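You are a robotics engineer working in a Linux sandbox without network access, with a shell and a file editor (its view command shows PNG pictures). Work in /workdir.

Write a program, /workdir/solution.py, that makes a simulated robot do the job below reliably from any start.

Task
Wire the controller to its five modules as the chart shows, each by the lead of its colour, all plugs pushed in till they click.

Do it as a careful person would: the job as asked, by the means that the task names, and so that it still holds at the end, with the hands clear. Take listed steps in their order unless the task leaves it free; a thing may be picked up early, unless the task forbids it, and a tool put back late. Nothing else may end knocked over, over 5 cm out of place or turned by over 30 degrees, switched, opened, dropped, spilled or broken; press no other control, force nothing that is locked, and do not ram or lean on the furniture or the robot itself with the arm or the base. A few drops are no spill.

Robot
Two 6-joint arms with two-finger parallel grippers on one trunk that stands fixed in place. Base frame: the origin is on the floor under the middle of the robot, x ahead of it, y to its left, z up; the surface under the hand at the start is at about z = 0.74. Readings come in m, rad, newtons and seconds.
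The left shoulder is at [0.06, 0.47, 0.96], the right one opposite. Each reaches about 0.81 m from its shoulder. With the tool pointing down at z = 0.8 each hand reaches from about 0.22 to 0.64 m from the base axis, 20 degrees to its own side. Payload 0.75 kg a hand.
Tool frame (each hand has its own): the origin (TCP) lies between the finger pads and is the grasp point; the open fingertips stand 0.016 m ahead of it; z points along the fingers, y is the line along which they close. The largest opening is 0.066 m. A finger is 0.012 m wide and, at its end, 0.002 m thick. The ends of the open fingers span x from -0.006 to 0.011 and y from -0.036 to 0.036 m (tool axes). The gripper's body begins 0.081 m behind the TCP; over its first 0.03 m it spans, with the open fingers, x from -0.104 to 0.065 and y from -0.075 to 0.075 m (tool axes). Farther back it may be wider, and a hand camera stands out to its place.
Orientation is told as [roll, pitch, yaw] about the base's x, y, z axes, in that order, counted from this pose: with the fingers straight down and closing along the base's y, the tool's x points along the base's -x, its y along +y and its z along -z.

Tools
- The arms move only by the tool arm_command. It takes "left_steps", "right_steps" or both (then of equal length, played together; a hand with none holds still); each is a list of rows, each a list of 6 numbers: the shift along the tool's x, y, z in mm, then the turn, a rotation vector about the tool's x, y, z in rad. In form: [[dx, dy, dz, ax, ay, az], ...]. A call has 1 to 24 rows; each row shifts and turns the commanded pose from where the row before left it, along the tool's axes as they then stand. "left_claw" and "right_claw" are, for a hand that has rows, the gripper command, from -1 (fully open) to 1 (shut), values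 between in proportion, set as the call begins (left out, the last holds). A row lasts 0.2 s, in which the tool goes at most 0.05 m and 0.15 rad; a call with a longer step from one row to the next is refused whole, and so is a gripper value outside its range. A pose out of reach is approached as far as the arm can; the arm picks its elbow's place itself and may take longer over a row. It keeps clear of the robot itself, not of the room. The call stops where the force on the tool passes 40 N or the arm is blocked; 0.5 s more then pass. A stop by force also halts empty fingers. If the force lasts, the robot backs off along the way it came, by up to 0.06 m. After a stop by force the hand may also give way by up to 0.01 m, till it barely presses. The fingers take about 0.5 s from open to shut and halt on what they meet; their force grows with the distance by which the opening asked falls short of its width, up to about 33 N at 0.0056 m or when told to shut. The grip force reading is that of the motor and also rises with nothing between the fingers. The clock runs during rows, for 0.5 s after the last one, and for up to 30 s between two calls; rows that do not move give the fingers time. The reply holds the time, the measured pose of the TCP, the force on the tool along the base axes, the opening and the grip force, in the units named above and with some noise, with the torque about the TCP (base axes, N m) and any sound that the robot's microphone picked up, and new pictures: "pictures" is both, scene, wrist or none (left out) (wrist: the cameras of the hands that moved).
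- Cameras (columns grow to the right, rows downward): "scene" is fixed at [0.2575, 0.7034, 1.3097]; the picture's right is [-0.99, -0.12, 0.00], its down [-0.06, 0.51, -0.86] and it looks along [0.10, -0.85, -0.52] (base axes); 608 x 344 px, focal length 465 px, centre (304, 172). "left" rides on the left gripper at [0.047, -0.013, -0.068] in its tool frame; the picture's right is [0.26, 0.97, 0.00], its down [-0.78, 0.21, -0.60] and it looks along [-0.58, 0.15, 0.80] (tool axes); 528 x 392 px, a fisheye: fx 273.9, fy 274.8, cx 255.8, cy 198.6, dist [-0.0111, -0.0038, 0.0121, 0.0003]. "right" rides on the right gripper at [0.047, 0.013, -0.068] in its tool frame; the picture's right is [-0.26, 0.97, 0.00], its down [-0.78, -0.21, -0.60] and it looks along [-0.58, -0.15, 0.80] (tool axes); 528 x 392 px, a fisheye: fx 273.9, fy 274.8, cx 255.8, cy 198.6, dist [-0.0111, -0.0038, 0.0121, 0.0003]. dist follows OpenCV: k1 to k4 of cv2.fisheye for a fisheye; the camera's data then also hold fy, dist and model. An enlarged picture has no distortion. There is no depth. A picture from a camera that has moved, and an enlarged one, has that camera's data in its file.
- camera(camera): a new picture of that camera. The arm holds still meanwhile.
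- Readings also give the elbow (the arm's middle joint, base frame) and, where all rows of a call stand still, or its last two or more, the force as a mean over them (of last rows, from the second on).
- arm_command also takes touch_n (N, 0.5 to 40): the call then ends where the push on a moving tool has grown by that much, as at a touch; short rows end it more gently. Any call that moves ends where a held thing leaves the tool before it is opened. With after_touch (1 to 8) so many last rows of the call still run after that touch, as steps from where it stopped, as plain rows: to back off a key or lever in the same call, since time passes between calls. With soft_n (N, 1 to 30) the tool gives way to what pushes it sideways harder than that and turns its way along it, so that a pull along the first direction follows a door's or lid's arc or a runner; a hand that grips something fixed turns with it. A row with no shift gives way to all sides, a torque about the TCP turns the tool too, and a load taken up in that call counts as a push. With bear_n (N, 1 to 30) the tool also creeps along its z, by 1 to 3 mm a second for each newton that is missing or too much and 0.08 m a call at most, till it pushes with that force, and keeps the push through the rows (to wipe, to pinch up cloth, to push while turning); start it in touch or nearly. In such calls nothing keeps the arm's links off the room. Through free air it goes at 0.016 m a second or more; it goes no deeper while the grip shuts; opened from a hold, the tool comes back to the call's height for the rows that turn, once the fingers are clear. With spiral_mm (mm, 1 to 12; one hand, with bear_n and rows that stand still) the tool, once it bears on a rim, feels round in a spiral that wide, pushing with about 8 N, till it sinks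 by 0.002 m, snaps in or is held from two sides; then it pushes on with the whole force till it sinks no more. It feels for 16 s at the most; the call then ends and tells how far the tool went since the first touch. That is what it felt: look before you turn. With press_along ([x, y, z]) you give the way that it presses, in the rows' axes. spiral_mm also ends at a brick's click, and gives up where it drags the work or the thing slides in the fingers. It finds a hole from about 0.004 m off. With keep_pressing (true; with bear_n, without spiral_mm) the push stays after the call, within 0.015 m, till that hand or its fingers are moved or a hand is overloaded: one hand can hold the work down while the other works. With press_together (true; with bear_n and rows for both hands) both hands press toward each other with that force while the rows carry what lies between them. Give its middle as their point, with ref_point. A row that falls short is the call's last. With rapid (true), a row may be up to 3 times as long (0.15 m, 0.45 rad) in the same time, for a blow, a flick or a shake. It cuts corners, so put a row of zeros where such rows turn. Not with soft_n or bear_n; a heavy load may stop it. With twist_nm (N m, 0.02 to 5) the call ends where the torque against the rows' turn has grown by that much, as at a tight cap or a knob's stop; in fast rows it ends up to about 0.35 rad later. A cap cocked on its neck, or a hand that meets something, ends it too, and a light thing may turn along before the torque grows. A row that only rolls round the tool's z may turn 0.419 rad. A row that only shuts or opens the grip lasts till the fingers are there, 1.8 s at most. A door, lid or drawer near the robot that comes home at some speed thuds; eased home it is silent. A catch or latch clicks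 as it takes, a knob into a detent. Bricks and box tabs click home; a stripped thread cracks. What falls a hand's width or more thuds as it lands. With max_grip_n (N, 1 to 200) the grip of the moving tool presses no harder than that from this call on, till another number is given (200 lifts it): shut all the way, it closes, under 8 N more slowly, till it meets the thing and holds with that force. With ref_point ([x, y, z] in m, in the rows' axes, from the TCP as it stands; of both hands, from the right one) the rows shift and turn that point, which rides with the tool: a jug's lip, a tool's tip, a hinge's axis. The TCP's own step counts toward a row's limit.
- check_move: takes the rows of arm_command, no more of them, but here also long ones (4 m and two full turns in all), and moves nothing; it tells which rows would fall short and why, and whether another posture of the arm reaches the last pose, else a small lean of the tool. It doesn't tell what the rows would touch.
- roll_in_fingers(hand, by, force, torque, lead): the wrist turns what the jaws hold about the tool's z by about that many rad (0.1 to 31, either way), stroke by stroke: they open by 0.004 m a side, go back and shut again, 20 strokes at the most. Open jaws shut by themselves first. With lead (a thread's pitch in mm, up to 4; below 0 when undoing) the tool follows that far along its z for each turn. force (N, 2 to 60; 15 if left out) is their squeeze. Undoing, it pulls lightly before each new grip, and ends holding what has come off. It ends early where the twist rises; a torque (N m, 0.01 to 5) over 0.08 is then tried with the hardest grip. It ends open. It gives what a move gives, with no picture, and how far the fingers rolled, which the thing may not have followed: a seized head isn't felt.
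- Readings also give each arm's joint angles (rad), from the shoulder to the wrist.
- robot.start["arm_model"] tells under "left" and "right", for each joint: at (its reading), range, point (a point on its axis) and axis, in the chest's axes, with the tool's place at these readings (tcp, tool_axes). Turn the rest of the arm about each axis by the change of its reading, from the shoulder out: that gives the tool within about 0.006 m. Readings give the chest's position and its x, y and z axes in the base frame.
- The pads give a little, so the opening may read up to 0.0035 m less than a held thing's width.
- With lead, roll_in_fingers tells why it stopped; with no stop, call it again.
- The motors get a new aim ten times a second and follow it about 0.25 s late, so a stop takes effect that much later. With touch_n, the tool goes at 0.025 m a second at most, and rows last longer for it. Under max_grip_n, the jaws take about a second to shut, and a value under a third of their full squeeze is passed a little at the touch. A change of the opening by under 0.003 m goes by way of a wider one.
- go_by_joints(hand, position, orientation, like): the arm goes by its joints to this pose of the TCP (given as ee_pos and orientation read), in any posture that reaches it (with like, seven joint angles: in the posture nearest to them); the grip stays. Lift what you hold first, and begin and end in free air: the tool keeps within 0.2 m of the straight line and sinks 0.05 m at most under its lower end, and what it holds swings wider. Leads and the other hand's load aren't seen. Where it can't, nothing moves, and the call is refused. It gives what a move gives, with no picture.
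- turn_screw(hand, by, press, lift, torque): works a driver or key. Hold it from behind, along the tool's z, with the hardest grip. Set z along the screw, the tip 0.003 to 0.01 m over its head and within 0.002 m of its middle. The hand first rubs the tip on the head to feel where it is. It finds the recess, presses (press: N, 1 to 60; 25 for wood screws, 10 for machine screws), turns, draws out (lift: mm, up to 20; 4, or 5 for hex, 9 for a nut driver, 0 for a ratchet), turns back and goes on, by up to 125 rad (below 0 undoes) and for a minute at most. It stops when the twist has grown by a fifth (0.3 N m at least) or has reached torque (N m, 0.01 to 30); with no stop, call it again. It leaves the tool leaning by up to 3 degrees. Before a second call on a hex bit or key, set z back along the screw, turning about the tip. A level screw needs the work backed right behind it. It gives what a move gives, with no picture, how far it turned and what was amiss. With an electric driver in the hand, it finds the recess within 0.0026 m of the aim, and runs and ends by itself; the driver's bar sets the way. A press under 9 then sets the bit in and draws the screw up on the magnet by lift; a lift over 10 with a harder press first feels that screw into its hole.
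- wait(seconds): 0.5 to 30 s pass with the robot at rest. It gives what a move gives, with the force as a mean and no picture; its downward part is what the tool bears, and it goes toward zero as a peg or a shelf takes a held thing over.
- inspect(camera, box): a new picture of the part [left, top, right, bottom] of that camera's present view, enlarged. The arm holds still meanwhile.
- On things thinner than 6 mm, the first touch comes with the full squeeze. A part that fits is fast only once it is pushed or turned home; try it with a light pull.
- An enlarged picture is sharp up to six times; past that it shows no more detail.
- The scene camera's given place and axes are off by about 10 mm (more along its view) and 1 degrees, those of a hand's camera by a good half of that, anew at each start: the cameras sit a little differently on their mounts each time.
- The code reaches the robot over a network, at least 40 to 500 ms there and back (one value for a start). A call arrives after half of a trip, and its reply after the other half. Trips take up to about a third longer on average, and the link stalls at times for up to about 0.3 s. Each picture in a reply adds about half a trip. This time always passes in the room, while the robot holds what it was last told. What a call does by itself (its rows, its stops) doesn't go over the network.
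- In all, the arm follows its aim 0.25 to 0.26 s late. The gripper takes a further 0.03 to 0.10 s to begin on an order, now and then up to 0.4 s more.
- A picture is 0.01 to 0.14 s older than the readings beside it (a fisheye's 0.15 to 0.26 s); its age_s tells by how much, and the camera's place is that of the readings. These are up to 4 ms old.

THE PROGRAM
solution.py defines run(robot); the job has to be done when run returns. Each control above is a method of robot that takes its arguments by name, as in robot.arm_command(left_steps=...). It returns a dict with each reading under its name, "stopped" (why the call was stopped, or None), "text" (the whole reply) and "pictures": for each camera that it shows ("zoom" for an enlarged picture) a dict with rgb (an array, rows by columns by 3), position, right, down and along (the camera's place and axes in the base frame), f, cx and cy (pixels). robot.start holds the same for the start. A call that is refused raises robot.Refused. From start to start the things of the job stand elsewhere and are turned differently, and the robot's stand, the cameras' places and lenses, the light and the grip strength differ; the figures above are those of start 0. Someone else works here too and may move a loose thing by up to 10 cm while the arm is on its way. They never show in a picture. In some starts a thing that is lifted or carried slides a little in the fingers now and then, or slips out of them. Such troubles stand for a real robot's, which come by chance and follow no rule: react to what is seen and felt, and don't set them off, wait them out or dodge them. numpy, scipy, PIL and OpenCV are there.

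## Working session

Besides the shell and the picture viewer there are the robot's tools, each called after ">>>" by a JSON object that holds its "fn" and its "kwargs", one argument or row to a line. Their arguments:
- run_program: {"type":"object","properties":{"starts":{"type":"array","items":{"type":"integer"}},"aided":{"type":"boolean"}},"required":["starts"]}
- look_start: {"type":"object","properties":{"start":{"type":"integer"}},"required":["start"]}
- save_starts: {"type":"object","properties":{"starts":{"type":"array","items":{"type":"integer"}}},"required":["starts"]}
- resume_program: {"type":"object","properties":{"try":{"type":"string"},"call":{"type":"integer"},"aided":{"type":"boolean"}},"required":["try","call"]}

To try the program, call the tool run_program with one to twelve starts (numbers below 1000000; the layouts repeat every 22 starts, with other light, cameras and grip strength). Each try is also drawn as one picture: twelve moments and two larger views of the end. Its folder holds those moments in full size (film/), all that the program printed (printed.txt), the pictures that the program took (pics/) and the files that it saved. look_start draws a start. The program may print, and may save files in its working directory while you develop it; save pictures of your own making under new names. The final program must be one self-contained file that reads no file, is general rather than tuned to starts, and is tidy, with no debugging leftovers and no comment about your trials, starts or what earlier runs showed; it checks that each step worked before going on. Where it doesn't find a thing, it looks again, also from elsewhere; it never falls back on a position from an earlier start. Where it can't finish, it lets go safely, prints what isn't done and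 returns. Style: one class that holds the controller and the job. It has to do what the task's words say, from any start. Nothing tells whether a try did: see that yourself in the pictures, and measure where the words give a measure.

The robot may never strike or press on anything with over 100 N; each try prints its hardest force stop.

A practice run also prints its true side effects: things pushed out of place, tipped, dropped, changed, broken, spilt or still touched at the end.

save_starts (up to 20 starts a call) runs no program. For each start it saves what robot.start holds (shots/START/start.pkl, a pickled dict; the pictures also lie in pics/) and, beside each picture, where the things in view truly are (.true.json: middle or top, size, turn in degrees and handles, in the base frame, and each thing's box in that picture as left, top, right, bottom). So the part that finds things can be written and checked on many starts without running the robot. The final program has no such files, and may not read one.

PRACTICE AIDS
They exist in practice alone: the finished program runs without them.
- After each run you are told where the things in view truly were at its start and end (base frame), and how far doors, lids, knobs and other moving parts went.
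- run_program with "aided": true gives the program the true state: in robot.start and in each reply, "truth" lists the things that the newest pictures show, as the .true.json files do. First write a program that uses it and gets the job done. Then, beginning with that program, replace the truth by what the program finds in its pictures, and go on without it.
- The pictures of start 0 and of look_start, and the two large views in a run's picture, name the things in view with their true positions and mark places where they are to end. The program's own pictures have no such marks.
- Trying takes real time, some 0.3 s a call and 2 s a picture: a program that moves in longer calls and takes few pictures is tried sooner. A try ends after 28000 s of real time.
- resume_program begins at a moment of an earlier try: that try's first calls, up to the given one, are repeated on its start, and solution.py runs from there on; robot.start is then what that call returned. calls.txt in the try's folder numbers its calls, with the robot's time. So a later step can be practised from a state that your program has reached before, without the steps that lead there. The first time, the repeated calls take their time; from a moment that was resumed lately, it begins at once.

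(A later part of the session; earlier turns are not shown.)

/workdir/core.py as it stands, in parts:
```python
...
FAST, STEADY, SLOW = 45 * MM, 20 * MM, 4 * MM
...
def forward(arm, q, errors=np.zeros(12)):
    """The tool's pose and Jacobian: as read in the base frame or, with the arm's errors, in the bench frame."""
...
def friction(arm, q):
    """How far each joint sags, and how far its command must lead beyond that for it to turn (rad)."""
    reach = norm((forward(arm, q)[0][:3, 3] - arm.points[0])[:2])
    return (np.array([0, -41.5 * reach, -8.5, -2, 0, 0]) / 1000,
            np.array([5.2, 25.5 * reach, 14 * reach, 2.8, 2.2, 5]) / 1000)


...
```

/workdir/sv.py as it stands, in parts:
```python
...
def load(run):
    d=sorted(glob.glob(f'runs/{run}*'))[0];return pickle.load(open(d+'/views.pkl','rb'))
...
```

```bash
cd /workdir && python3 - <<'E'
import re,glob,numpy as np
for run in ('7','13','8'):
    n=0;cur=[];ok=False
    for l in open(f'runs/021_start{run}/log.txt'):
        if 'TRIAL' in l: cfg=l.split('TRIAL')[1].strip()
        if ' line tip' in l:
            if cur and n<9: print(run,cfg,'OK' if ok else '--',' '.join(cur[:-1]));n+=1
            cur=[];ok=False
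        if 'HEARD snap' in l: ok=True
        m=re.search(r'push \[([^]]*)\].*F \[([^]]*)\]',l)
        if m: w=np.array(m.group(1).split(),float);F=eval(m.group(2));cur.append(f'{w[0]:.1f}({-F[0]:.0f})')
E
cat > fr.py <<'E'
import pickle,glob,sys,numpy as np
from core import *
np.set_printoptions(precision=2,suppress=True,linewidth=170)
D=[]
for f in sorted(glob.glob('runs/021_*/glides.pkl')):
    arms={a.name:a for a in pickle.load(open(f.replace('glides','views'),'rb'))[1]}
    for g in pickle.load(open(f,'rb')):
        if g['pace']<=SLOW and not g['push']:
            a=arms[g['hand']];sag,band=friction(a,g['q1']);g['lead']=(g['aim1']-g['q1']-sag)/band;g['dq']=g['q1']-g['q0'];g['run']=f[14:-11];g['band']=band
            g['reach']=norm((forward(a,g['q1'])[0][:3,3]-a.points[0])[:2]);D.append(g)
pickle.dump(D,open('tmp/gl.pkl','wb'))
for run in sorted({g['run'] for g in D}):
    G=[g for g in D if g['run']==run]
    if len(G)<50: continue
    out=[]
    for j in range(6):
        for s in (1,-1):
            v=[g['lead'][j] for g in G if g['dq'][j]*s>0.002]
            out.append(f'{np.median(v):5.2f}±{np.std(v):.2f}' if len(v)>3 else '    -    ')
        out.append('|')
    print(f'{run:>2}',len(G),*out)
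E
python3 fr.py
```

```text
7 OUT2 28 12 0.9 OK 0.3(8) 1.6(-1) 2.7(4) 4.4(13) 8.4(15)
7 OUT2 28 12 0.9 -- 1.0(10) 2.7(10) 2.9(10) 4.0(12)
7 OUT2 28 12 0.9 -- 3.0(4) 3.8(1) 4.0(1) 4.0(10)
7 OUT2 28 12 0.9 -- 2.2(4) 3.5(6) 3.8(6) 4.7(3)
7 OUT3 20 0 0.5 OK 2.5(4) 4.4(6) 6.2(9) 8.0(16) 12.5(19)
7 OUT3 20 0 0.5 -- -1.0(7) -0.8(8) 1.2(-0) 1.6(6)
7 OUT3 20 0 0.5 -- 0.3(9) 1.9(9) 2.1(-0) 1.9(8)
7 OUT2 28 0 0.9 OK 1.8(2) 3.1(1) 4.6(8) 5.4(17) 9.5(13)
7 OUT3 28 12 0.5 OK -0.1(9) 2.7(7) 2.9(11) 3.9(14) 4.6(15) 4.9(10) 10.2(17)
13 OUT2 28 12 0.9 OK 2.4(8) 4.1(10) 6.5(15) 10.7(16)
13 OUT2 28 12 0.9 -- 2.8(6) 4.5(7) 4.9(5) 5.7(0)
13 OUT1 20 0 0.9 OK 2.5(4) 4.3(7) 4.6(6) 5.8(4) 10.7(13) 12.3(30)
13 OUT2 28 0 0.5 OK 1.4(8) 2.4(12) 2.5(6) 5.8(4) 10.6(17)
13 OUT1 20 24 0.9 OK 1.1(8) 3.2(-5) 4.7(13) 5.8(18) 9.9(22)
13 OUT2 20 12 0.9 OK -0.4(8) 2.0(8) 3.2(6) 4.3(5) 8.5(21)
13 OUT2 28 12 0.5 OK -0.7(7) -0.7(-3) 0.8(-2) 2.3(11)
13 OUT1 20 0 0.5 OK 1.6(8) 4.8(12) 5.5(14) 6.9(14) 10.2(17)
13 OUT2 28 0 0.9 OK 2.1(8) 3.5(10) 5.6(14) 8.2(14) 10.1(17)
8 OUT1 20 24 0.5 -- 0.6(11) 1.0(17) 2.5(-2) 2.7(4)
8 OUT1 20 24 0.5 -- 2.3(10) 4.1(9) 4.5(16) 5.2(3)
8 OUT1 20 24 0.5 -- 2.1(10) 4.1(14) 4.5(6) 4.6(4)
8 OUT1 20 24 0.5 -- 1.2(12) 1.5(18) 3.4(-1) 3.4(4)
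8 IN2 28 24 0.5 -- 
8 IN1 28 12 0.9 OK 3.6(6) 7.0(10) 8.0(15) 11.4(14)
8 IN2 28 12 0.5 OK 2.4(6) 5.0(11) 6.0(14) 9.5(12)
8 OUT1 28 12 0.5 OK 1.4(6) 3.1(3) 3.6(11) 4.9(11) 7.7(14) 8.9(15)
8 OUT1 28 12 0.5 -- 1.2(9) 1.7(-0) 3.0(0) 4.0(11)
 1 213  0.92±0.43 -1.26±0.43 |  1.07±0.20 -0.76±0.32 |  0.62±0.79 -1.01±0.69 |  0.10±3.53  0.42±2.97 |  0.90±1.95  0.11±2.56 | -0.46±1.72 -0.03±2.23 |
12 179  0.79±1.00 -1.26±0.45 |  1.00±0.26 -0.93±0.21 |  0.79±0.53 -0.69±0.59 |  0.70±2.86 -0.13±2.99 | -1.91±2.56 -1.44±2.43 |  0.32±1.94 -0.09±1.61 |
13 206  1.18±0.28 -0.97±0.33 |  1.02±0.27 -0.78±0.16 |  0.81±0.91 -0.99±0.68 | -0.38±4.09 -0.81±2.91 | -1.13±2.36 -1.89±2.84 |  0.80±2.23  0.26±2.41 |
 2 54  0.51±0.15 -0.97±0.36 |  0.97±0.17 -0.84±0.12 |  0.57±0.59 -0.71±0.45 |  0.13±2.12 -0.51±1.48 | -1.85±2.20 -0.43±1.84 |  0.14±1.35 -0.04±1.30 |
 7 246  0.75±0.34 -1.72±0.38 |  0.88±0.22 -0.98±0.21 |  1.03±0.88 -0.83±0.90 |  0.36±2.90 -0.14±2.67 | -0.49±2.89 -1.11±2.69 | -0.23±1.78 -0.62±1.67 |
 8 201  0.73±3.32 -1.02±4.57 |  1.01±0.43 -0.89±0.47 |  0.60±3.01 -0.82±4.82 |  0.85±6.76  0.11±9.15 | -0.25±3.90 -0.26±3.99 | -0.10±3.04 -0.18±2.73 |
```

```bash
cd /workdir; wc -l src/*.py; cat build.sh; cat src/a_head.py
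```

```text
  272 src/a_head.py
  360 src/b_vision.py
  595 src/c_job.py
  142 src/dev.py
 1369 total
#!/bin/sh
cd /workdir
if [ "$1" = final ]; then cat src/a_head.py src/b_vision.py src/c_job.py > solution.py
else cat src/a_head.py src/b_vision.py src/c_job.py src/dev.py > solution.py; fi
cat src/a_head.py src/b_vision.py src/c_job.py > core.py
python3 -c "import solution"
"""Wires the controller to its five modules, one lead after the other.

Everything is measured with the wrist cameras, in the bench frame: its origin is
on the bench below socket OUT 1, x points into the modules' faces, y left, z up.
A plug's frame has its origin at the plug's middle and x toward the pin.
"""
import contextlib
import itertools
from collections import Counter
from types import SimpleNamespace as Record

import cv2
import numpy as np
from numpy.linalg import inv, norm
from scipy.spatial import ConvexHull
from scipy.spatial.transform import Rotation

MM = 0.001
X, Y, Z = np.eye(3)

# The wiring chart: each lead's right and left socket.
CHART = {"green": ("IN 2", "BUTTON"), "white": ("IN 1", "SENSOR"), "black": ("VALVE", "OUT 3"),
         "red": ("MOTOR", "OUT 2"), "yellow": ("LAMP", "OUT 1")}
# Shapes of the parts. Sockets are given by their y in mm.
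SOCKETS = {"BUTTON": 214.5, "SENSOR": 150, "IN 1": 80, "IN 2": 40, "OUT 1": 0,
           "OUT 2": -40, "OUT 3": -80, "VALVE": -148, "LAMP": -210, "MOTOR": -272}
SOCKET_HEIGHT = 40 * MM
PLUG_RADIUS = 7.5 * MM
PIN_TIP = 25 * MM * X
PIN_LENGTH = 10 * MM
PLUG_LINE = np.outer(np.linspace(-25, 25, 6), X * MM)
PAINT = {"green": (0.55, 1.15, 0.35), "white": (2.0, 1.6, 1.35), "black": (-1, -1, -1),
         "yellow": (2.1, 1.3, 0.25), "red": (1.9, 0.4, 0.3)}
GREY = np.ones(3) / 3

# The arms: joints in use, their stiffness (N m per rad), and the spread of their
# errors (six joint offsets, the tool's offset, the base's place in the bench frame).
JOINTS = [0, 1, 3, 4, 5, 6]
STIFFNESS = np.array([45, 260, 230, 80, 40, 10])
EASY_POSTURE = np.array([0.8, 0.5, 1.6, 0, 1.0, 0.8])
ERROR_GUESS = np.r_[np.zeros(9), -0.52, -0.05, -0.74]
ERROR_SPREAD = np.r_[0.015, 0.012, 0.014, 0.045, 0.03, 0.04, [0.003] * 3, 0.01, 0.2, 0.005]
FULL_OPENING = 0.066
FINGERS_DOWN = np.diag([-1.0, 1.0, -1.0])

STILL = [0] * 6
FAST, STEADY, SLOW = 45 * MM, 20 * MM, 4 * MM
MOST_STEPS = 70
CARRY_HEIGHT, HANGING_HEIGHT = 0.09, 0.51
# The hand's way down with a hanging lead: how far back, which part of the way aside, how high.
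DESCENT = ((0, 0, HANGING_HEIGHT), (0, 0, 0.44), (0, 0, 0.35), (0.04, 0, 0.31), (0.08, 0.15, 0.26),
           (0.1, 0.4, 0.2), (0.07, 0.75, 0.14))
HOVER = 0.038
GRIP_OPENING = 0.025
BODY, CONE = -3.5 * MM, -23 * MM
TILTS = (20, 28, 16, 36, 8, 45, 0, -15, -30)
STATIONS = (0.19, 0.04, -0.11, -0.26)
# How far a plug may be from where it is expected (shifts and turns about its own axes).
ON_BENCH = (4 * MM, 4 * MM, 3 * MM, 1e-4, 0.02, 0.1)
IN_SOCKET = (4 * MM, 1 * MM, 1 * MM, 1e-4, 0.02, 0.02)
IN_HAND = (4 * MM, 1 * MM, 3 * MM, 1e-4, 0.08, 0.015)
HOVER_BOX = [135, 15, 385, 265]
GRIP_BOX = [150, 55, 390, 295]
# Cells of the top view of the bench.
CELL = 2 * MM
CELLS = np.stack(np.meshgrid(np.arange(-0.33, -0.004, CELL), np.arange(-0.36, 0.3, CELL), [0],
                             indexing="ij"), -1)[:, :, 0]
# Places and headings in which a plug may be laid down.
SPOT_X, SPOT_Y, SPOT_YAWS = (grid.ravel() for grid in np.meshgrid(
    np.arange(-0.24, -0.06, 0.01), np.arange(-0.3, 0.255, 0.01), np.radians(np.arange(-90, 91, 15))))
SPOTS, SPOT_AXES = np.c_[SPOT_X, SPOT_Y, 0 * SPOT_X], np.c_[np.cos(SPOT_YAWS), np.sin(SPOT_YAWS), 0 * SPOT_X]


# ---------------------------------------------------------------- geometry

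def unit(v):
    return v / (norm(v, axis=-1, keepdims=True) + 1e-12)


def ramp(v, low, high):
    return np.clip((v - low) / (high - low), 0, 1)


def turn(vector):
    return cv2.Rodrigues(np.asarray(vector, float))[0]


def turn_of(rotation):
    return Rotation.from_matrix(rotation).as_rotvec()


def pose(rotation, place):
    result = np.eye(4)
    result[:3, :3], result[:3, 3] = rotation, place
    return result


def apply(frame, points):
    return points @ frame[:3, :3].T + frame[:3, 3]


def shifted(frame, by):
    return pose(frame[:3, :3], frame[:3, 3] + by)


def nudged(frame, x):
    """The frame shifted by x[:3] and turned by x[3:], along its own axes."""
    return frame @ pose(turn(x[3:]), x[:3])


def swung(frame, x):
    """The frame shifted by x[:3] and turned about its origin by x[3:], along the outer axes."""
    return pose(turn(x[3:]) @ frame[:3, :3], frame[:3, 3] + x[:3])


def gap(frame, goal):
    """The x for which swung(frame, x) is the goal."""
    return np.r_[goal[:3, 3] - frame[:3, 3], turn_of(goal[:3, :3] @ frame[:3, :3].T)]


def tilted(degrees):
    """The tool's axes with the fingers tilted forward from straight down."""
    return turn(-np.radians(degrees) * Y) @ FINGERS_DOWN


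def lying(x, y, yaw):
    return pose(turn(yaw * Z), [x, y, PLUG_RADIUS])


def levelled(frame):
    return pose(turn(np.arctan2(frame[1, 0], frame[0, 0]) * Z), frame[:3, 3])


def socket_place(name):
    return np.array([0, SOCKETS[name] * MM, SOCKET_HEIGHT])


def at_socket(name, standoff, roll=0.0):
    """A plug in line with a socket, the tip of its pin that far from the face."""
    return pose(turn(roll * X), socket_place(name) - PIN_TIP - standoff * X)


def in_loop(colour, points):
    """Whether any of the points lie at or inside the loop in which this lead will lie when it is in."""
    right, left = (SOCKETS[name] * MM for name in CHART[colour])
    aside = abs(points[..., 1] - (left + right) / 2)
    behind = -points[..., 0] - 0.215 + 0.22 * (left - right)
    outside = np.max([aside - (left - right) / 2, behind, 0.77 * (aside - 0.02) + 0.64 * behind], 0)
    return np.any(outside < 0.012 + 0.014 * ramp(points[..., 0], -0.07, -0.04), -1)


def grip_frame(tilt, along=BODY):
    """The plug in the tool's frame, with the fingertips at that place along it and a little below its axis."""
    return inv(pose(tilted(tilt), np.array([along, 0, -3.8 * MM]) - tilted(tilt) @ [3 * MM, 0, 16 * MM]))


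def hand_is_clear(tool, sockets):
    """Whether the open hand keeps off the robot's stand, the modules, the chart and the plugs in these sockets."""
    w = GRIP_OPENING / 2 / MM
    half = np.array([(-2, w, 16), (8, w + 2, 16), (-13, w + 3, -14), (-4, w + 15, -14), (14, w + 15, -14),
                     (-19, w + 5, -32), (-10, w + 25, -32), (-26, w + 6, -50), (-15, w + 38, -50),
                     (20, w + 38, -50), (-30, 75, -81), (30, 75, -81), (-104, 25, -81), (70, 35, -60)])
    corners = apply(tool, np.stack([half, half * [1, -1, 1]], 1) * MM)
    x, y, z = corners.reshape(-1, 3).T
    modules = (abs(y + 0.03) < 0.285) & ((x > -0.003) & (z < 0.09) | (x > 0.01) & (z < 0.108) | (x > 0.072))
    if np.any(modules | (x < -0.348)):
        return False
    sides = ConvexHull(corners[:10].reshape(-1, 3)).equations
    plugs = np.reshape([socket_place(name) - out * MM * X for name in sockets for out in (5, 15, 25)], (-1, 3))
    return np.all((plugs @ sides[:, :3].T + sides[:, 3]).max(1) > PLUG_RADIUS + 2 * MM)


# ---------------------------------------------------------------- kinematics

def make_arm(name, model, chest):
    return Record(name=name, side=1 if name == "left" else -1, at=np.array(model["at"])[JOINTS],
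                  limits=np.array(model["range"])[JOINTS], points=np.array(model["point"])[JOINTS] + chest,
                  axes=unit(np.array(model["axis"])[JOINTS]),
                  tool=pose(Rotation.from_matrix(np.array(model["tool_axes"]).T).as_matrix(), model["tcp"] + chest),
                  errors=ERROR_GUESS.copy(), sightings=[], mount=nominal_mount(name), balance=np.ones(3),
                  opening=FULL_OPENING, resting=False, plug=None, held=None)


def forward(arm, q, errors=np.zeros(12)):
    """The tool's pose and Jacobian: as read in the base frame or, with the arm's errors, in the bench frame."""
    frame, points, axes = pose(np.eye(3), errors[9:]), [], []
    for point, axis, angle in zip(arm.points, arm.axes, q + errors[:6] - arm.at):
        points.append(apply(frame, point))
        axes.append(frame[:3, :3] @ axis)
        rotation = turn(axis * angle)
        frame = frame @ pose(rotation, point - rotation @ point)
    frame = frame @ arm.tool @ pose(np.eye(3), errors[6:9])
    return frame, np.vstack([np.cross(axes, frame[:3, 3] - points).T, np.transpose(axes)])


def inverse(arm, goal, q, errors=np.zeros(12)):
    """The joint angles near q that come closest to the goal, and what is left of the way."""
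    for _ in range(40):
        frame, jacobian = forward(arm, q, errors)
        miss = gap(frame, goal)
        if norm(miss) < 2e-5:
            break
        step = jacobian.T @ np.linalg.solve(jacobian @ jacobian.T + 1e-4 * np.eye(6), miss)
        q = q + step * min(1, 0.4 / abs(step).max())
    return q, norm(miss)


def posture(arm, goal, bend=0.65):
    """Joint angles for a tool pose in the bench frame; None near a limit or with elbow or wrist too straight."""
    q, miss = inverse(arm, goal, EASY_POSTURE, arm.errors)
    q[5] = (q[5] + np.pi) % (2 * np.pi) - np.pi
    within = np.all((q > arm.limits[:, 0] + 0.06) & (q < arm.limits[:, 1] - 0.06))
    return q if miss < 1e-3 and within and q[2] > bend and q[4] > 0.2 else None


def aloft(arm, place):
    """A tool pose at a high place, with the fingers turned and tilted outward as far as needed; or None."""
    outward = np.arctan2(*(place - arm.points[0] - arm.errors[9:])[1::-1])
    least = int(20 + 80 * max(place[2] - 0.1, 0))
    poses = (pose(turn(part * outward * Z) @ tilted(tilt), place)
             for part in (0.3, 0.6, 1) for tilt in range(least, least + 35, 8))
    return next((tool for tool in poses if posture(arm, tool, 0.4) is not None), None)


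def across(arm, y):
    """How far this y lies beyond the robot's middle, on the other arm's side."""
    return arm.side * (arm.errors[10] - y)


def under_hand(arm, landing):
    """The place on the bench over which the hand has to be for the hanging plug to come down on the landing."""
    outward = np.arctan2(*(landing[:3, 3] - arm.points[0] - arm.errors[9:])[1::-1])
    return landing[:3, 3] * [1, 1, 0] + 0.065 * turn(0.3 * outward * Z)[:, 0]


def overreach(arm, centres, axes, grip):
    """Roughly how far beyond the arm's reach plugs with these centres and axes lie."""
    return norm((centres - 0.2 * grip[2, 0] * axes - arm.points[0] - arm.errors[9:])[:, :2], axis=1) - 0.57


def friction(arm, q):
    """How far each joint sags, and how far its command must lead beyond that for it to turn (rad)."""
    reach = norm((forward(arm, q)[0][:3, 3] - arm.points[0])[:2])
    return (np.array([0, -41.5 * reach, -8.5, -2, 0, 0]) / 1000,
            np.array([5.2, 25.5 * reach, 14 * reach, 2.8, 2.2, 5]) / 1000)


def rows_between(arm, start, end, pace=FAST):
    """Rows no longer than pace for a straight way between two postures, turning as the joints do."""
    first, last = forward(arm, start)[0], forward(arm, end)[0]
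    for count in itertools.count(int(norm(gap(first, last)[:3]) / pace) + 1):
        frames = [pose(forward(arm, start + (end - start) * k)[0][:3, :3], first[:3, 3] * (1 - k) + last[:3, 3] * k)
                  for k in np.linspace(0, 1, count + 1)]
        steps = [inv(a) @ b for a, b in zip(frames, frames[1:])]
        rows = np.array([np.r_[step[:3, 3] / MM, turn_of(step[:3, :3])] for step in steps])
        if norm(rows[:, 3:], axis=1).max() < min(0.14, 15 * pace):
            return rows.tolist()


def estimate_errors(arm):
    """The arm's errors that best explain where its camera was seen to be."""
    errors = arm.errors.copy()
    for _ in range(3):
        normal, right = np.diag(ERROR_SPREAD ** -2.0), (ERROR_GUESS - errors) / ERROR_SPREAD ** 2
        for q, camera, covariance in arm.sightings:
            tool, jacobian = forward(arm, q, errors)
            jacobian[:3] += np.cross(jacobian[3:].T, tool[:3, :3] @ arm.mount[:3, 3]).T
            jacobian = np.c_[jacobian, np.r_[np.c_[tool[:3, :3], np.eye(3)], np.zeros((3, 6))]]
            weighted = jacobian.T @ inv(covariance + np.diag([1 * MM] * 3 + [0.007] * 3) ** 2)
            normal, right = normal + weighted @ jacobian, right + weighted @ gap(tool @ arm.mount, camera)
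        errors += np.linalg.solve(normal, right)
    return errors
```

```bash
cd /workdir; sed -n 1,420p src/c_job.py
```

```text
# ---------------------------------------------------------------- the job

class Wiring:
    """Drives the arms and works through the chart. A step that fails raises RuntimeError."""
    yaw_share = 0.5

    def __init__(self, robot):
        self.robot, start = robot, robot.start
        self.arms = [make_arm(name, start["arm_model"][name], np.array(start["chest position"]))
                     for name in ("left", "right")]
        self.troubles = RuntimeError, robot.Refused
        self.seated, self.loose, self.top_view = set(), [], {}
        self.heard, self.setbacks = Counter(), Counter()
        self.colour, self.in_doubt = None, False
        self.read(start)
        for arm in self.arms:
            arm.aim = arm.q

    # ---- moving

    def read(self, reply):
        for arm in self.arms:
            if f"{arm.name}_ee_pos" in reply:
                rotation = Rotation.from_euler("xyz", reply[f"{arm.name}_orientation"]).as_matrix() @ FINGERS_DOWN
                joints = np.array(reply[f"{arm.name}_joint angles"])[JOINTS]
                arm.q = inverse(arm, pose(rotation, reply[f"{arm.name}_ee_pos"]), joints)[0]
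                arm.opening = reply[f"{arm.name}_opening"]
        sounds = {sound: str(reply.get("heard")).count(sound) for sound in ("snap", "pop")}
        self.heard.update(sounds)
        self.in_doubt |= sounds["pop"] > 0
        return reply

    def command(self, arm, rows, opening=None):
        claw = {} if opening is None else {f"{arm.name}_claw": 1 - 2 * opening / FULL_OPENING}
        for first in range(0, len(rows), 24):
            reply = self.read(self.robot.arm_command(**{f"{arm.name}_steps": rows[first:first + 24]}, **claw))
            if reply["stopped"]:
                arm.aim = arm.q
                raise RuntimeError(reply["stopped"])

    def glide(self, arm, goal, pace, least=0.0, opening=None, load=0.0):
        """One straight move of the tool; each joint that has to turn first takes up its friction."""
        target, miss = inverse(arm, goal, arm.q, arm.errors)
        if miss > 3 * MM or np.any(np.clip(target, *arm.limits.T) != target):
            target = posture(arm, goal, bend=0.2)
        if target is None:
            raise RuntimeError("a pose is out of reach")
        levers = norm(forward(arm, arm.q)[1][:3], axis=0) + 0.03
        sense = np.sign(target - arm.q) * (abs(target - arm.q) * levers > least)
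        sag, band = friction(arm, arm.q)
        lead = (arm.aim - arm.q - sag) / band
        lead = np.where(sense, sense * np.clip(lead * sense, 0.9, 1.5), np.clip(lead, -1, 1))
        start = arm.aim if np.any(load) else arm.q + sag + lead * band
        sag, band = friction(arm, target)
        end = np.where(sense, target, arm.q) + sag + lead * band + load
        rows = rows_between(arm, arm.aim, start) + rows_between(arm, start, end, pace) + [STILL]
        arm.aim = end
        self.command(arm, rows, opening)

    def move(self, arm, goal, tolerance=None, opening=None):
        """Takes the tool to a pose in the bench frame; with a tolerance, slowly and till it is there."""
        if not tolerance:
            self.glide(arm, goal, STEADY if arm.opening < 0.02 else FAST, opening=opening)
            return
        for _ in range(4):
            self.glide(arm, goal, SLOW, 0.3 * tolerance, opening)
            left = gap(self.tool(arm), goal)
            if norm(left[:3]) < tolerance and norm(left[3:]) < 0.02:
                return

    def relax(self, arm):
        """Takes all push off the hand."""
        aim, arm.aim = arm.aim, arm.q + friction(arm, arm.q)[0]
        self.command(arm, rows_between(arm, aim, arm.aim, STEADY))

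    def tool(self, arm):
        return forward(arm, arm.q, arm.errors)[0]

    def rise(self, arm):
        tool = self.tool(arm)
        if tool[2, 3] < CARRY_HEIGHT - 0.02:
            self.move(arm, shifted(tool, (CARRY_HEIGHT - tool[2, 3]) * Z))

    def rest(self, arm):
        """Parks the arm high at its own side, which also makes its commanded pose exactly known."""
        if not arm.resting:
            self.rise(arm)
            place = [0.3, 0.38 * arm.side, 1.05]
            aim = inverse(arm, pose(FINGERS_DOWN, place), EASY_POSTURE)[0]
            try:
                self.read(self.robot.go_by_joints(hand=arm.name, position=place, orientation=[0, 0, 0],
                                                  like=np.insert(aim, 2, 0).tolist()))
                arm.aim = aim
            except self.robot.Refused:
                self.move(arm, pose(FINGERS_DOWN, arm.errors[9:] + place))
            arm.resting = True

    def travel(self, arm, goal, tolerance=None, opening=None):
        """Up, across and down to the goal, with the other arm out of the way."""
        for other in self.arms:
            if other is not arm:
                self.rest(other)
        arm.resting = False
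        self.rise(arm)
        if goal[2, 3] < CARRY_HEIGHT - 0.02:
            self.move(arm, shifted(goal, (CARRY_HEIGHT - goal[2, 3]) * Z), opening=opening)
        self.move(arm, goal, tolerance, opening)

    def set_fingers(self, arm, opening):
        self.command(arm, [STILL] * 4, opening)

    # ---- looking

    def look(self, arm, box=None):
        reply = self.robot.inspect(camera=arm.name, box=box) if box else self.robot.camera(camera=arm.name)
        picture = self.read(reply)["pictures"]["zoom" if box else arm.name]
        view = Record(rgb=picture["rgb"].astype(np.float32), f=picture["f"], fy=picture.get("fy", picture["f"]),
                      cx=picture["cx"], cy=picture["cy"], dist=picture.get("dist"), opening=arm.opening,
                      balance=arm.balance, camera=self.tool(arm) @ arm.mount)
        view.rays = pixel_rays(view)
        view.hidden = finger_mask(view, arm.mount)
        return view

    def learn(self, arm, fit):
        """Improves the arm's model with a sighting of the modules, if that is a clear one."""
        known = len(arm.sightings) > 3
        if fit.hits < 60 or fit.share < 0.7 or known and norm(gap(self.tool(arm) @ arm.mount, fit.camera)[:3]) > 10 * MM:
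            return False
        arm.sightings = arm.sightings[-19:] + [(arm.q, fit.camera, fit.covariance)]
        arm.errors = estimate_errors(arm)
        return True

    def calibrate(self, arm):
        """Finds the camera's place on the hand, then the hand's place before the modules."""
        fits = []
        for x, y in ((0.3, 0.12), (0.34, 0.04), (0.3, 0.2)):
            self.travel(arm, pose(FINGERS_DOWN, arm.errors[9:] + [x, y * arm.side, 0.92]), opening=FULL_OPENING)
            views = [self.look(arm, [110, 10, 430, 330])]
            self.set_fingers(arm, FULL_OPENING / 2)
            views.append(self.look(arm, [150, 50, 390, 290]))
            for view in views:
                view.hidden[:] = 0
            fits.append(fit_mount(views, arm.mount))
            if fits[-1].share > 0.75:
                break
        arm.mount = max(fits, key=lambda fit: fit.hits).mount
        for x, y, z in ((0.33, 0.08, 0.88), (0.36, 0, 0.86), (0.3, 0.15, 0.9), (0.36, 0.12, 0.92)):
            place = arm.errors[9:] + [x, y + 0.03 * (arm.side - 1), z]
            self.travel(arm, pose(tilted(35), place), opening=FULL_OPENING)
            fit = search_faces(self.look(arm), 0.16)
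            if fit.hits > 110 and fit.share > 0.8 and self.learn(arm, fit):
                return
        raise RuntimeError("the modules were not found")

    def sight(self, arm):
        """A picture whose camera pose is corrected by the modules in it, where they show clearly."""
        view = self.look(arm)
        fit = max((fit_faces(view, view.camera, (8 * MM, 0.03), reaches) for reaches in ((12, 10, 8, 6, 4, 3), (6, 6, 4, 3))),
                  key=lambda fit: fit.hits)
        if fit.share < 0.7:
            fit = search_faces(view, 0.02)
        if self.learn(arm, fit):
            view.camera = fit.camera
        return view

    def nearer_arm(self, y):
        return self.arms[int(y < self.arms[0].errors[10])]

    def survey(self):
        """Looks along the whole bench for the loose plugs and for free room; from other places after a setback."""
        x, aside = ((-0.21, 0), (-0.24, 0.045), (-0.18, -0.045))[self.setbacks[self.colour] % 3]
        found, nearest = [], np.full(CELLS.shape[:2], np.inf)
        self.top_view = dict.fromkeys(["bench", *CHART], 0)
        for y in np.add(STATIONS[::-1] if self.arms[0].resting else STATIONS, aside):
            arm = self.nearer_arm(y)
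            self.travel(arm, pose(tilted(-3), [x, y, 0.2]), opening=FULL_OPENING)
            view = self.sight(arm)
            classify(view)
            arm.balance = view.bench / view.bench.mean()
            found += [plug for colour in CHART if self.open_sockets(colour) for plug in find_plugs(view, colour)]
            maps = {name: read_map(view, name, CELLS + 2 * MM * Z, -1) for name in self.top_view}
            distance = np.where(maps["bench"] < 0, np.inf, norm(CELLS - view.camera[:3, 3], axis=-1))
            self.top_view = {name: np.where(distance < nearest, maps[name], self.top_view[name]) for name in maps}
            nearest = np.minimum(distance, nearest)
        self.loose = []
        for colour in CHART:
            plugs = distinct([plug for plug in found if plug.colour == colour])[:len(self.open_sockets(colour))]
            self.loose += [plug for plug in plugs if plug.score > 0.72] or plugs

    def check_sockets(self):
        """Strikes off the plugs that have come out; gives those that sit in their socket without being home."""
        names, plugs = sorted(SOCKETS, key=SOCKETS.get), {}
        for pair in zip(names[::2], names[1::2]):
            y = np.mean([SOCKETS[name] for name in pair]) * MM
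            arm = self.nearer_arm(y)
            self.travel(arm, pose(tilted(10), [-0.1, y - 0.01 * arm.side, 0.1]), opening=FULL_OPENING)
            camera = self.sight(arm).camera
            view = self.look(arm, HOVER_BOX)
            view.camera = camera
            for colour, name in itertools.product(CHART, pair):
                if name in CHART[colour]:
                    fit = max((fit_plug(view, at_socket(name, out * MM), colour, IN_SOCKET) for out in (-10, -6, -2)),
                              key=lambda fit: fit.hits)
                    there = find_hole(view, name) is None
                    out = apply(fit.frame, PIN_TIP - PIN_LENGTH * X) @ -X if fit.share > 0.5 else 3 * MM
                    plugs[name] = Record(colour=colour, frame=levelled(fit.frame), out=out, there=there, share=fit.share)
        self.seated = {name for name in self.seated if plugs[name].there and plugs[name].out < 4 * MM}
        while len(self.seated) > max(0, self.heard["snap"] - self.heard["pop"]):
            self.seated.remove(max(self.seated, key=lambda name: plugs[name].out))
        return [(plug, [other for other in CHART[plug.colour] if other == name or not plugs[other].there])
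                for name, plug in plugs.items() if plug.there and plug.share > 0.5 and name not in self.seated]

    def open_sockets(self, colour):
        return [name for name in CHART[colour] if name not in self.seated]

    def look_at_grip(self, arm):
        """Measures where the held plug sits in the fingers; gives the picture, with the plug masked out."""
        view, tool = self.look(arm, GRIP_BOX), self.tool(arm)
        guesses = ((0, 0, 0), (4, 0, 0), (-4, 0, 0), (0, -5, 0), (0, 0, 0.25), (0, 0, -0.25))
        fits = [fit_plug(view, nudged(tool @ arm.held, np.array([x * MM, 0, z * MM, 0, pitch, 0])), arm.plug.colour, IN_HAND)
                for x, z, pitch in guesses]
        best = max(fits, key=lambda fit: fit.hits + 2 * (fit is fits[0]))
        if arm.opening < 0.009 or best.hits < 12 or best.share < 0.52:
            raise RuntimeError("the plug does not sit in the fingers as it should")
        arm.held = inv(tool) @ best.frame
        if cable_over(view, best.frame) > 0.08:
            raise RuntimeError("a cable has caught on the plug")
        outline = project(view, plug_outline(inv(view.camera) @ best.frame)[0][:, 0])
        cv2.fillConvexPoly(view.hidden, cv2.convexHull(outline.astype(np.int32)), 1)
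        return view

    # ---- handling a plug

    def hover(self, arm, plug, grip):
        """Brings the open fingers over a plug, following it if it lies elsewhere now; gives its pose."""
        frame = plug.frame
        self.travel(arm, shifted(frame, HOVER * Z) @ inv(grip), opening=GRIP_OPENING)
        for _ in range(3 if frame[2, 3] < SOCKET_HEIGHT / 2 else 0):
            view = self.look(arm, HOVER_BOX)
            classify(view)
            found = [other.frame for other in find_plugs(view, plug.colour)]
            if not found:
                raise RuntimeError("the plug is not where it was seen")
            seen = min(found, key=lambda other: norm(gap(other, frame) * [1, 1, 0, 0, 0, 0.02]))
            off, frame = gap(frame, seen), seen
            if norm(off[:2]) < 0.015 and abs(off[5]) < 0.4:
                break
            self.approach(arm, frame, grip, HOVER)
        return frame

    def approach(self, arm, frame, grip, height, tolerance=None):
        if not self.can_hold(arm, frame, grip, bend=0.4):
            raise RuntimeError("the plug is out of reach")
        self.move(arm, shifted(frame, height * Z) @ inv(grip), tolerance)

    def back_out(self, arm, frame, distance):
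        """Draws what is gripped backward along the plug's line, out from under whatever lies across its nose."""
        grip = inv(self.tool(arm)) @ frame
        for part in (1, 0.6, 0.3):
            back = shifted(frame, -part * distance * frame[:3, 0])
            if back[0, 3] > -0.3 and -0.33 < back[1, 3] < 0.27 and self.can_hold(arm, back, grip, bend=0.4):
                self.glide(arm, shifted(back, MM * Z) @ inv(grip), 2 * SLOW)
                return

    def pick(self, arm, plug, grip):
        """Grips a plug by its body and lifts it."""
        frame = self.hover(arm, plug, grip)
        self.approach(arm, frame, grip, 13 * MM, 2 * MM)
        fit = fit_plug(self.look(arm, GRIP_BOX), frame, plug.colour, ON_BENCH)
        if fit.share > 0.5:
            frame = levelled(fit.frame)
        self.approach(arm, frame, grip, 0, 1.5 * MM)
        self.set_fingers(arm, 0)
        if arm.opening > 0.009:
            self.back_out(arm, frame, 0.03)
        if not 0.011 < arm.opening < 0.0155:
            raise RuntimeError("the fingers did not close on the plug alone")
        arm.plug, arm.held = plug, grip
        self.rise(arm)
        self.look_at_grip(arm)

    def pull_out(self, plug):
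        """Draws a plug that cannot be picked up into the open, by the cone behind its body."""
        ways = self.grips(plug.frame, (20, 35, 0, 50, -20), CONE)
        if not ways:
            raise RuntimeError("the plug is out of reach")
        arm, grip = ways[0]
        frame = self.hover(arm, plug, grip)
        self.approach(arm, frame, grip, 0, 2 * MM)
        self.set_fingers(arm, 0)
        self.back_out(arm, frame, 0.05)
        self.let_go(arm)

    def draw_clear(self, arm, plug, landing, goal):
        """Lifts the held plug till its lead hangs free of all others, and lets the far plug down on the landing."""
        x, y, _ = np.mean([plug.frame[:3, 3], *self.partner(plug)], 0) - 0.1 * plug.frame[:3, 0]
        foot = np.array([np.clip(x, -0.18, -0.12), y + arm.side * max(across(arm, y) - 0.03, 0), 0])
        way = [foot + height * Z for height in np.linspace(0.18, HANGING_HEIGHT, 4)]
        over = under_hand(arm, landing)
        aside = arm.side * max(arm.side * (goal[1, 3] - over[1]), 0.12)
        way += [over + [-back, part * aside, height] for back, part, height in DESCENT]
        for place in way:
            tool = aloft(arm, place)
            if tool is None:
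                raise RuntimeError("the lead cannot be lifted clear")
            self.move(arm, tool)

    def lay_down(self, arm, spot):
        """Comes down along the plug's own line, so that the cable trails behind it."""
        above = shifted(spot, 0.07 * Z - 0.035 * spot[:3, 0])
        self.travel(arm, (above if self.can_hold(arm, above, arm.held, 0.3) else shifted(spot, 0.07 * Z)) @ inv(arm.held))
        self.move(arm, shifted(spot, 1.5 * MM * Z) @ inv(arm.held), 3 * MM)
        self.let_go(arm)

    def let_go(self, arm):
        arm.plug = None
        self.set_fingers(arm, GRIP_OPENING)
        self.rise(arm)

    def insert(self, arm, name):
        """Lines the held plug up by sight and pushes it in till it clicks."""
        roll = self.roll_for(arm, name, arm.held)
        if roll is None:
            raise RuntimeError("the socket is out of reach with this grip")
        correction = self.find_socket(arm, name, roll)
        for aside, above in ((0.3, 0), (0.3, 0), (0.3, 1.2), (0.3, -1.2), (-1.2, 0), (1.8, 0)):
            goal = shifted(at_socket(name, 4 * MM, roll), np.array([0, aside * arm.side, above]) * MM)
            correction = self.line_up(arm, name, goal, correction)
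            lined_up = correction @ goal @ inv(arm.held)
            if self.push(arm, lined_up):
                self.seated.add(name)
                arm.plug = None
                self.set_fingers(arm, GRIP_OPENING)
                self.glide(arm, shifted(self.tool(arm), turn(roll * X) @ [-4 * MM, 0, 0.03]), 2 * SLOW)
                return
            self.glide(arm, shifted(lined_up, -8 * MM * X), SLOW)
        raise RuntimeError("the plug did not click")

    def find_socket(self, arm, name, roll):
        """Looks for the hole past the held plug; gives the correction from true places to the arm's own reckoning."""
        self.travel(arm, shifted(at_socket(name, 0.02, roll), -3 * MM * arm.side * Y) @ inv(arm.held))
        camera = self.sight(arm).camera
        correction = self.tool(arm) @ arm.mount @ inv(camera)
        for aside, above in ((-6, -5), (4, -5), (-3, 6), (-3, 0)):
            better = self.measure_socket(arm, name, correction)
            if better is not None:
                return better
            offset = np.array([0, aside * arm.side, above]) * MM
            self.move(arm, correction @ shifted(at_socket(name, 0.015, roll), offset) @ inv(arm.held))
        raise RuntimeError("the socket is not in sight")

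    def measure_socket(self, arm, name, correction):
        view = self.look_at_grip(arm)
        reckoned, view.camera = view.camera, inv(correction) @ view.camera
        offset = find_hole(view, name)
        if offset is None:
            return None
        fit = fit_faces(view, shifted(view.camera, -offset), (1.5 * MM, 0.006), (3, 2))
        return reckoned @ inv(fit.camera) if fit.holes[name] >= 5 else None

    def line_up(self, arm, name, goal, correction):
        """Brings the held plug to the goal, looking again after each move; gives the newest correction."""
        for _ in range(4):
            self.move(arm, correction @ goal @ inv(arm.held), 1 * MM)
            better = self.measure_socket(arm, name, correction)
            correction = correction if better is None else better
            plug = inv(correction) @ self.tool(arm) @ arm.held
            off = apply(plug, PIN_TIP) - apply(goal, PIN_TIP)
            if abs(off[0]) < 2.5 * MM and norm(off[1:]) < 1.2 * MM and norm(gap(plug, goal)[3:]) < 0.05:
                return correction
        if norm(off[1:]) > 3 * MM:
            raise RuntimeError("something holds the plug back")
        return correction

    def push(self, arm, lined_up):
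        """Feeds the plug in by small steps, holding its line and pressing harder where it lags; tells whether it clicked."""
        snaps, tip = self.heard["snap"], apply(arm.held, PIN_TIP)
        wrench = np.r_[X, np.cross(lined_up[:3, :3] @ tip, X)]
        yielding = forward(arm, arm.q)[1].T @ wrench / STIFFNESS
        self.glide(arm, shifted(lined_up, 8 * MM * X), SLOW / 2)
        entry = way = apply(self.tool(arm), tip) - apply(lined_up, tip)
        force, steer = 3, np.zeros(3)
        for _ in range(12):
            inside = way[0] - entry[0] > 3 * MM
            if self.heard["snap"] > snaps or force > (28 if inside else 10) or norm(way[1:]) > 5 * MM:
                break
            steer = np.clip(steer - 0.6 * way * [0, 1, 1], -3 * MM, 3 * MM)
            load = np.clip(force * yielding * [self.yaw_share if inside else 0.5, 1, 1, 1, 1, 1], -0.12, 0.12)
            self.glide(arm, shifted(lined_up, (way[0] + 4 * MM) * X + steer), SLOW, load=load)
            before, way = way, apply(self.tool(arm), tip) - apply(lined_up, tip)
            force += 3 * (way[0] - before[0] < 2.5 * MM) + 2 * inside
        self.relax(arm)
        return self.heard["snap"] > snaps

    # ---- planning

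    def can_hold(self, arm, frame, grip, bend=0.65):
        """Whether the hand can come down to this plug and lift it."""
        tool = frame @ inv(grip)
        return (all(hand_is_clear(shifted(tool, height * Z), self.seated) for height in (0, 0.015, 0.03))
                and all(posture(arm, shifted(tool, height * Z), bend) is not None
                        for height in (0, CARRY_HEIGHT - tool[2, 3])))

    def roll_for(self, arm, name, grip):
        """The least lean with which the arm reaches a socket on its own side, if possible with the elbow well bent."""
        if across(arm, SOCKETS[name] * MM) > 0.022:
            return None
        choices = itertools.product((1.0, 0.85, 0.65), np.radians([0, -12, -24]) * arm.side)
        return next((roll for bend, roll in choices
                     if self.can_hold(arm, at_socket(name, -PIN_LENGTH, roll), grip, bend)), None)

    def grips(self, frame, tilts, along=BODY):
        arms = sorted(self.arms, key=lambda arm: arm is not self.nearer_arm(frame[1, 3]))
        ways = [(arm, grip_frame(tilt, along)) for tilt in tilts for arm in arms]
        return [(arm, grip) for arm, grip in ways if self.can_hold(arm, frame, grip)]

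    def partner(self, plug):
        """Where the other end of a plug's lead is, as a list of one place or none."""
```

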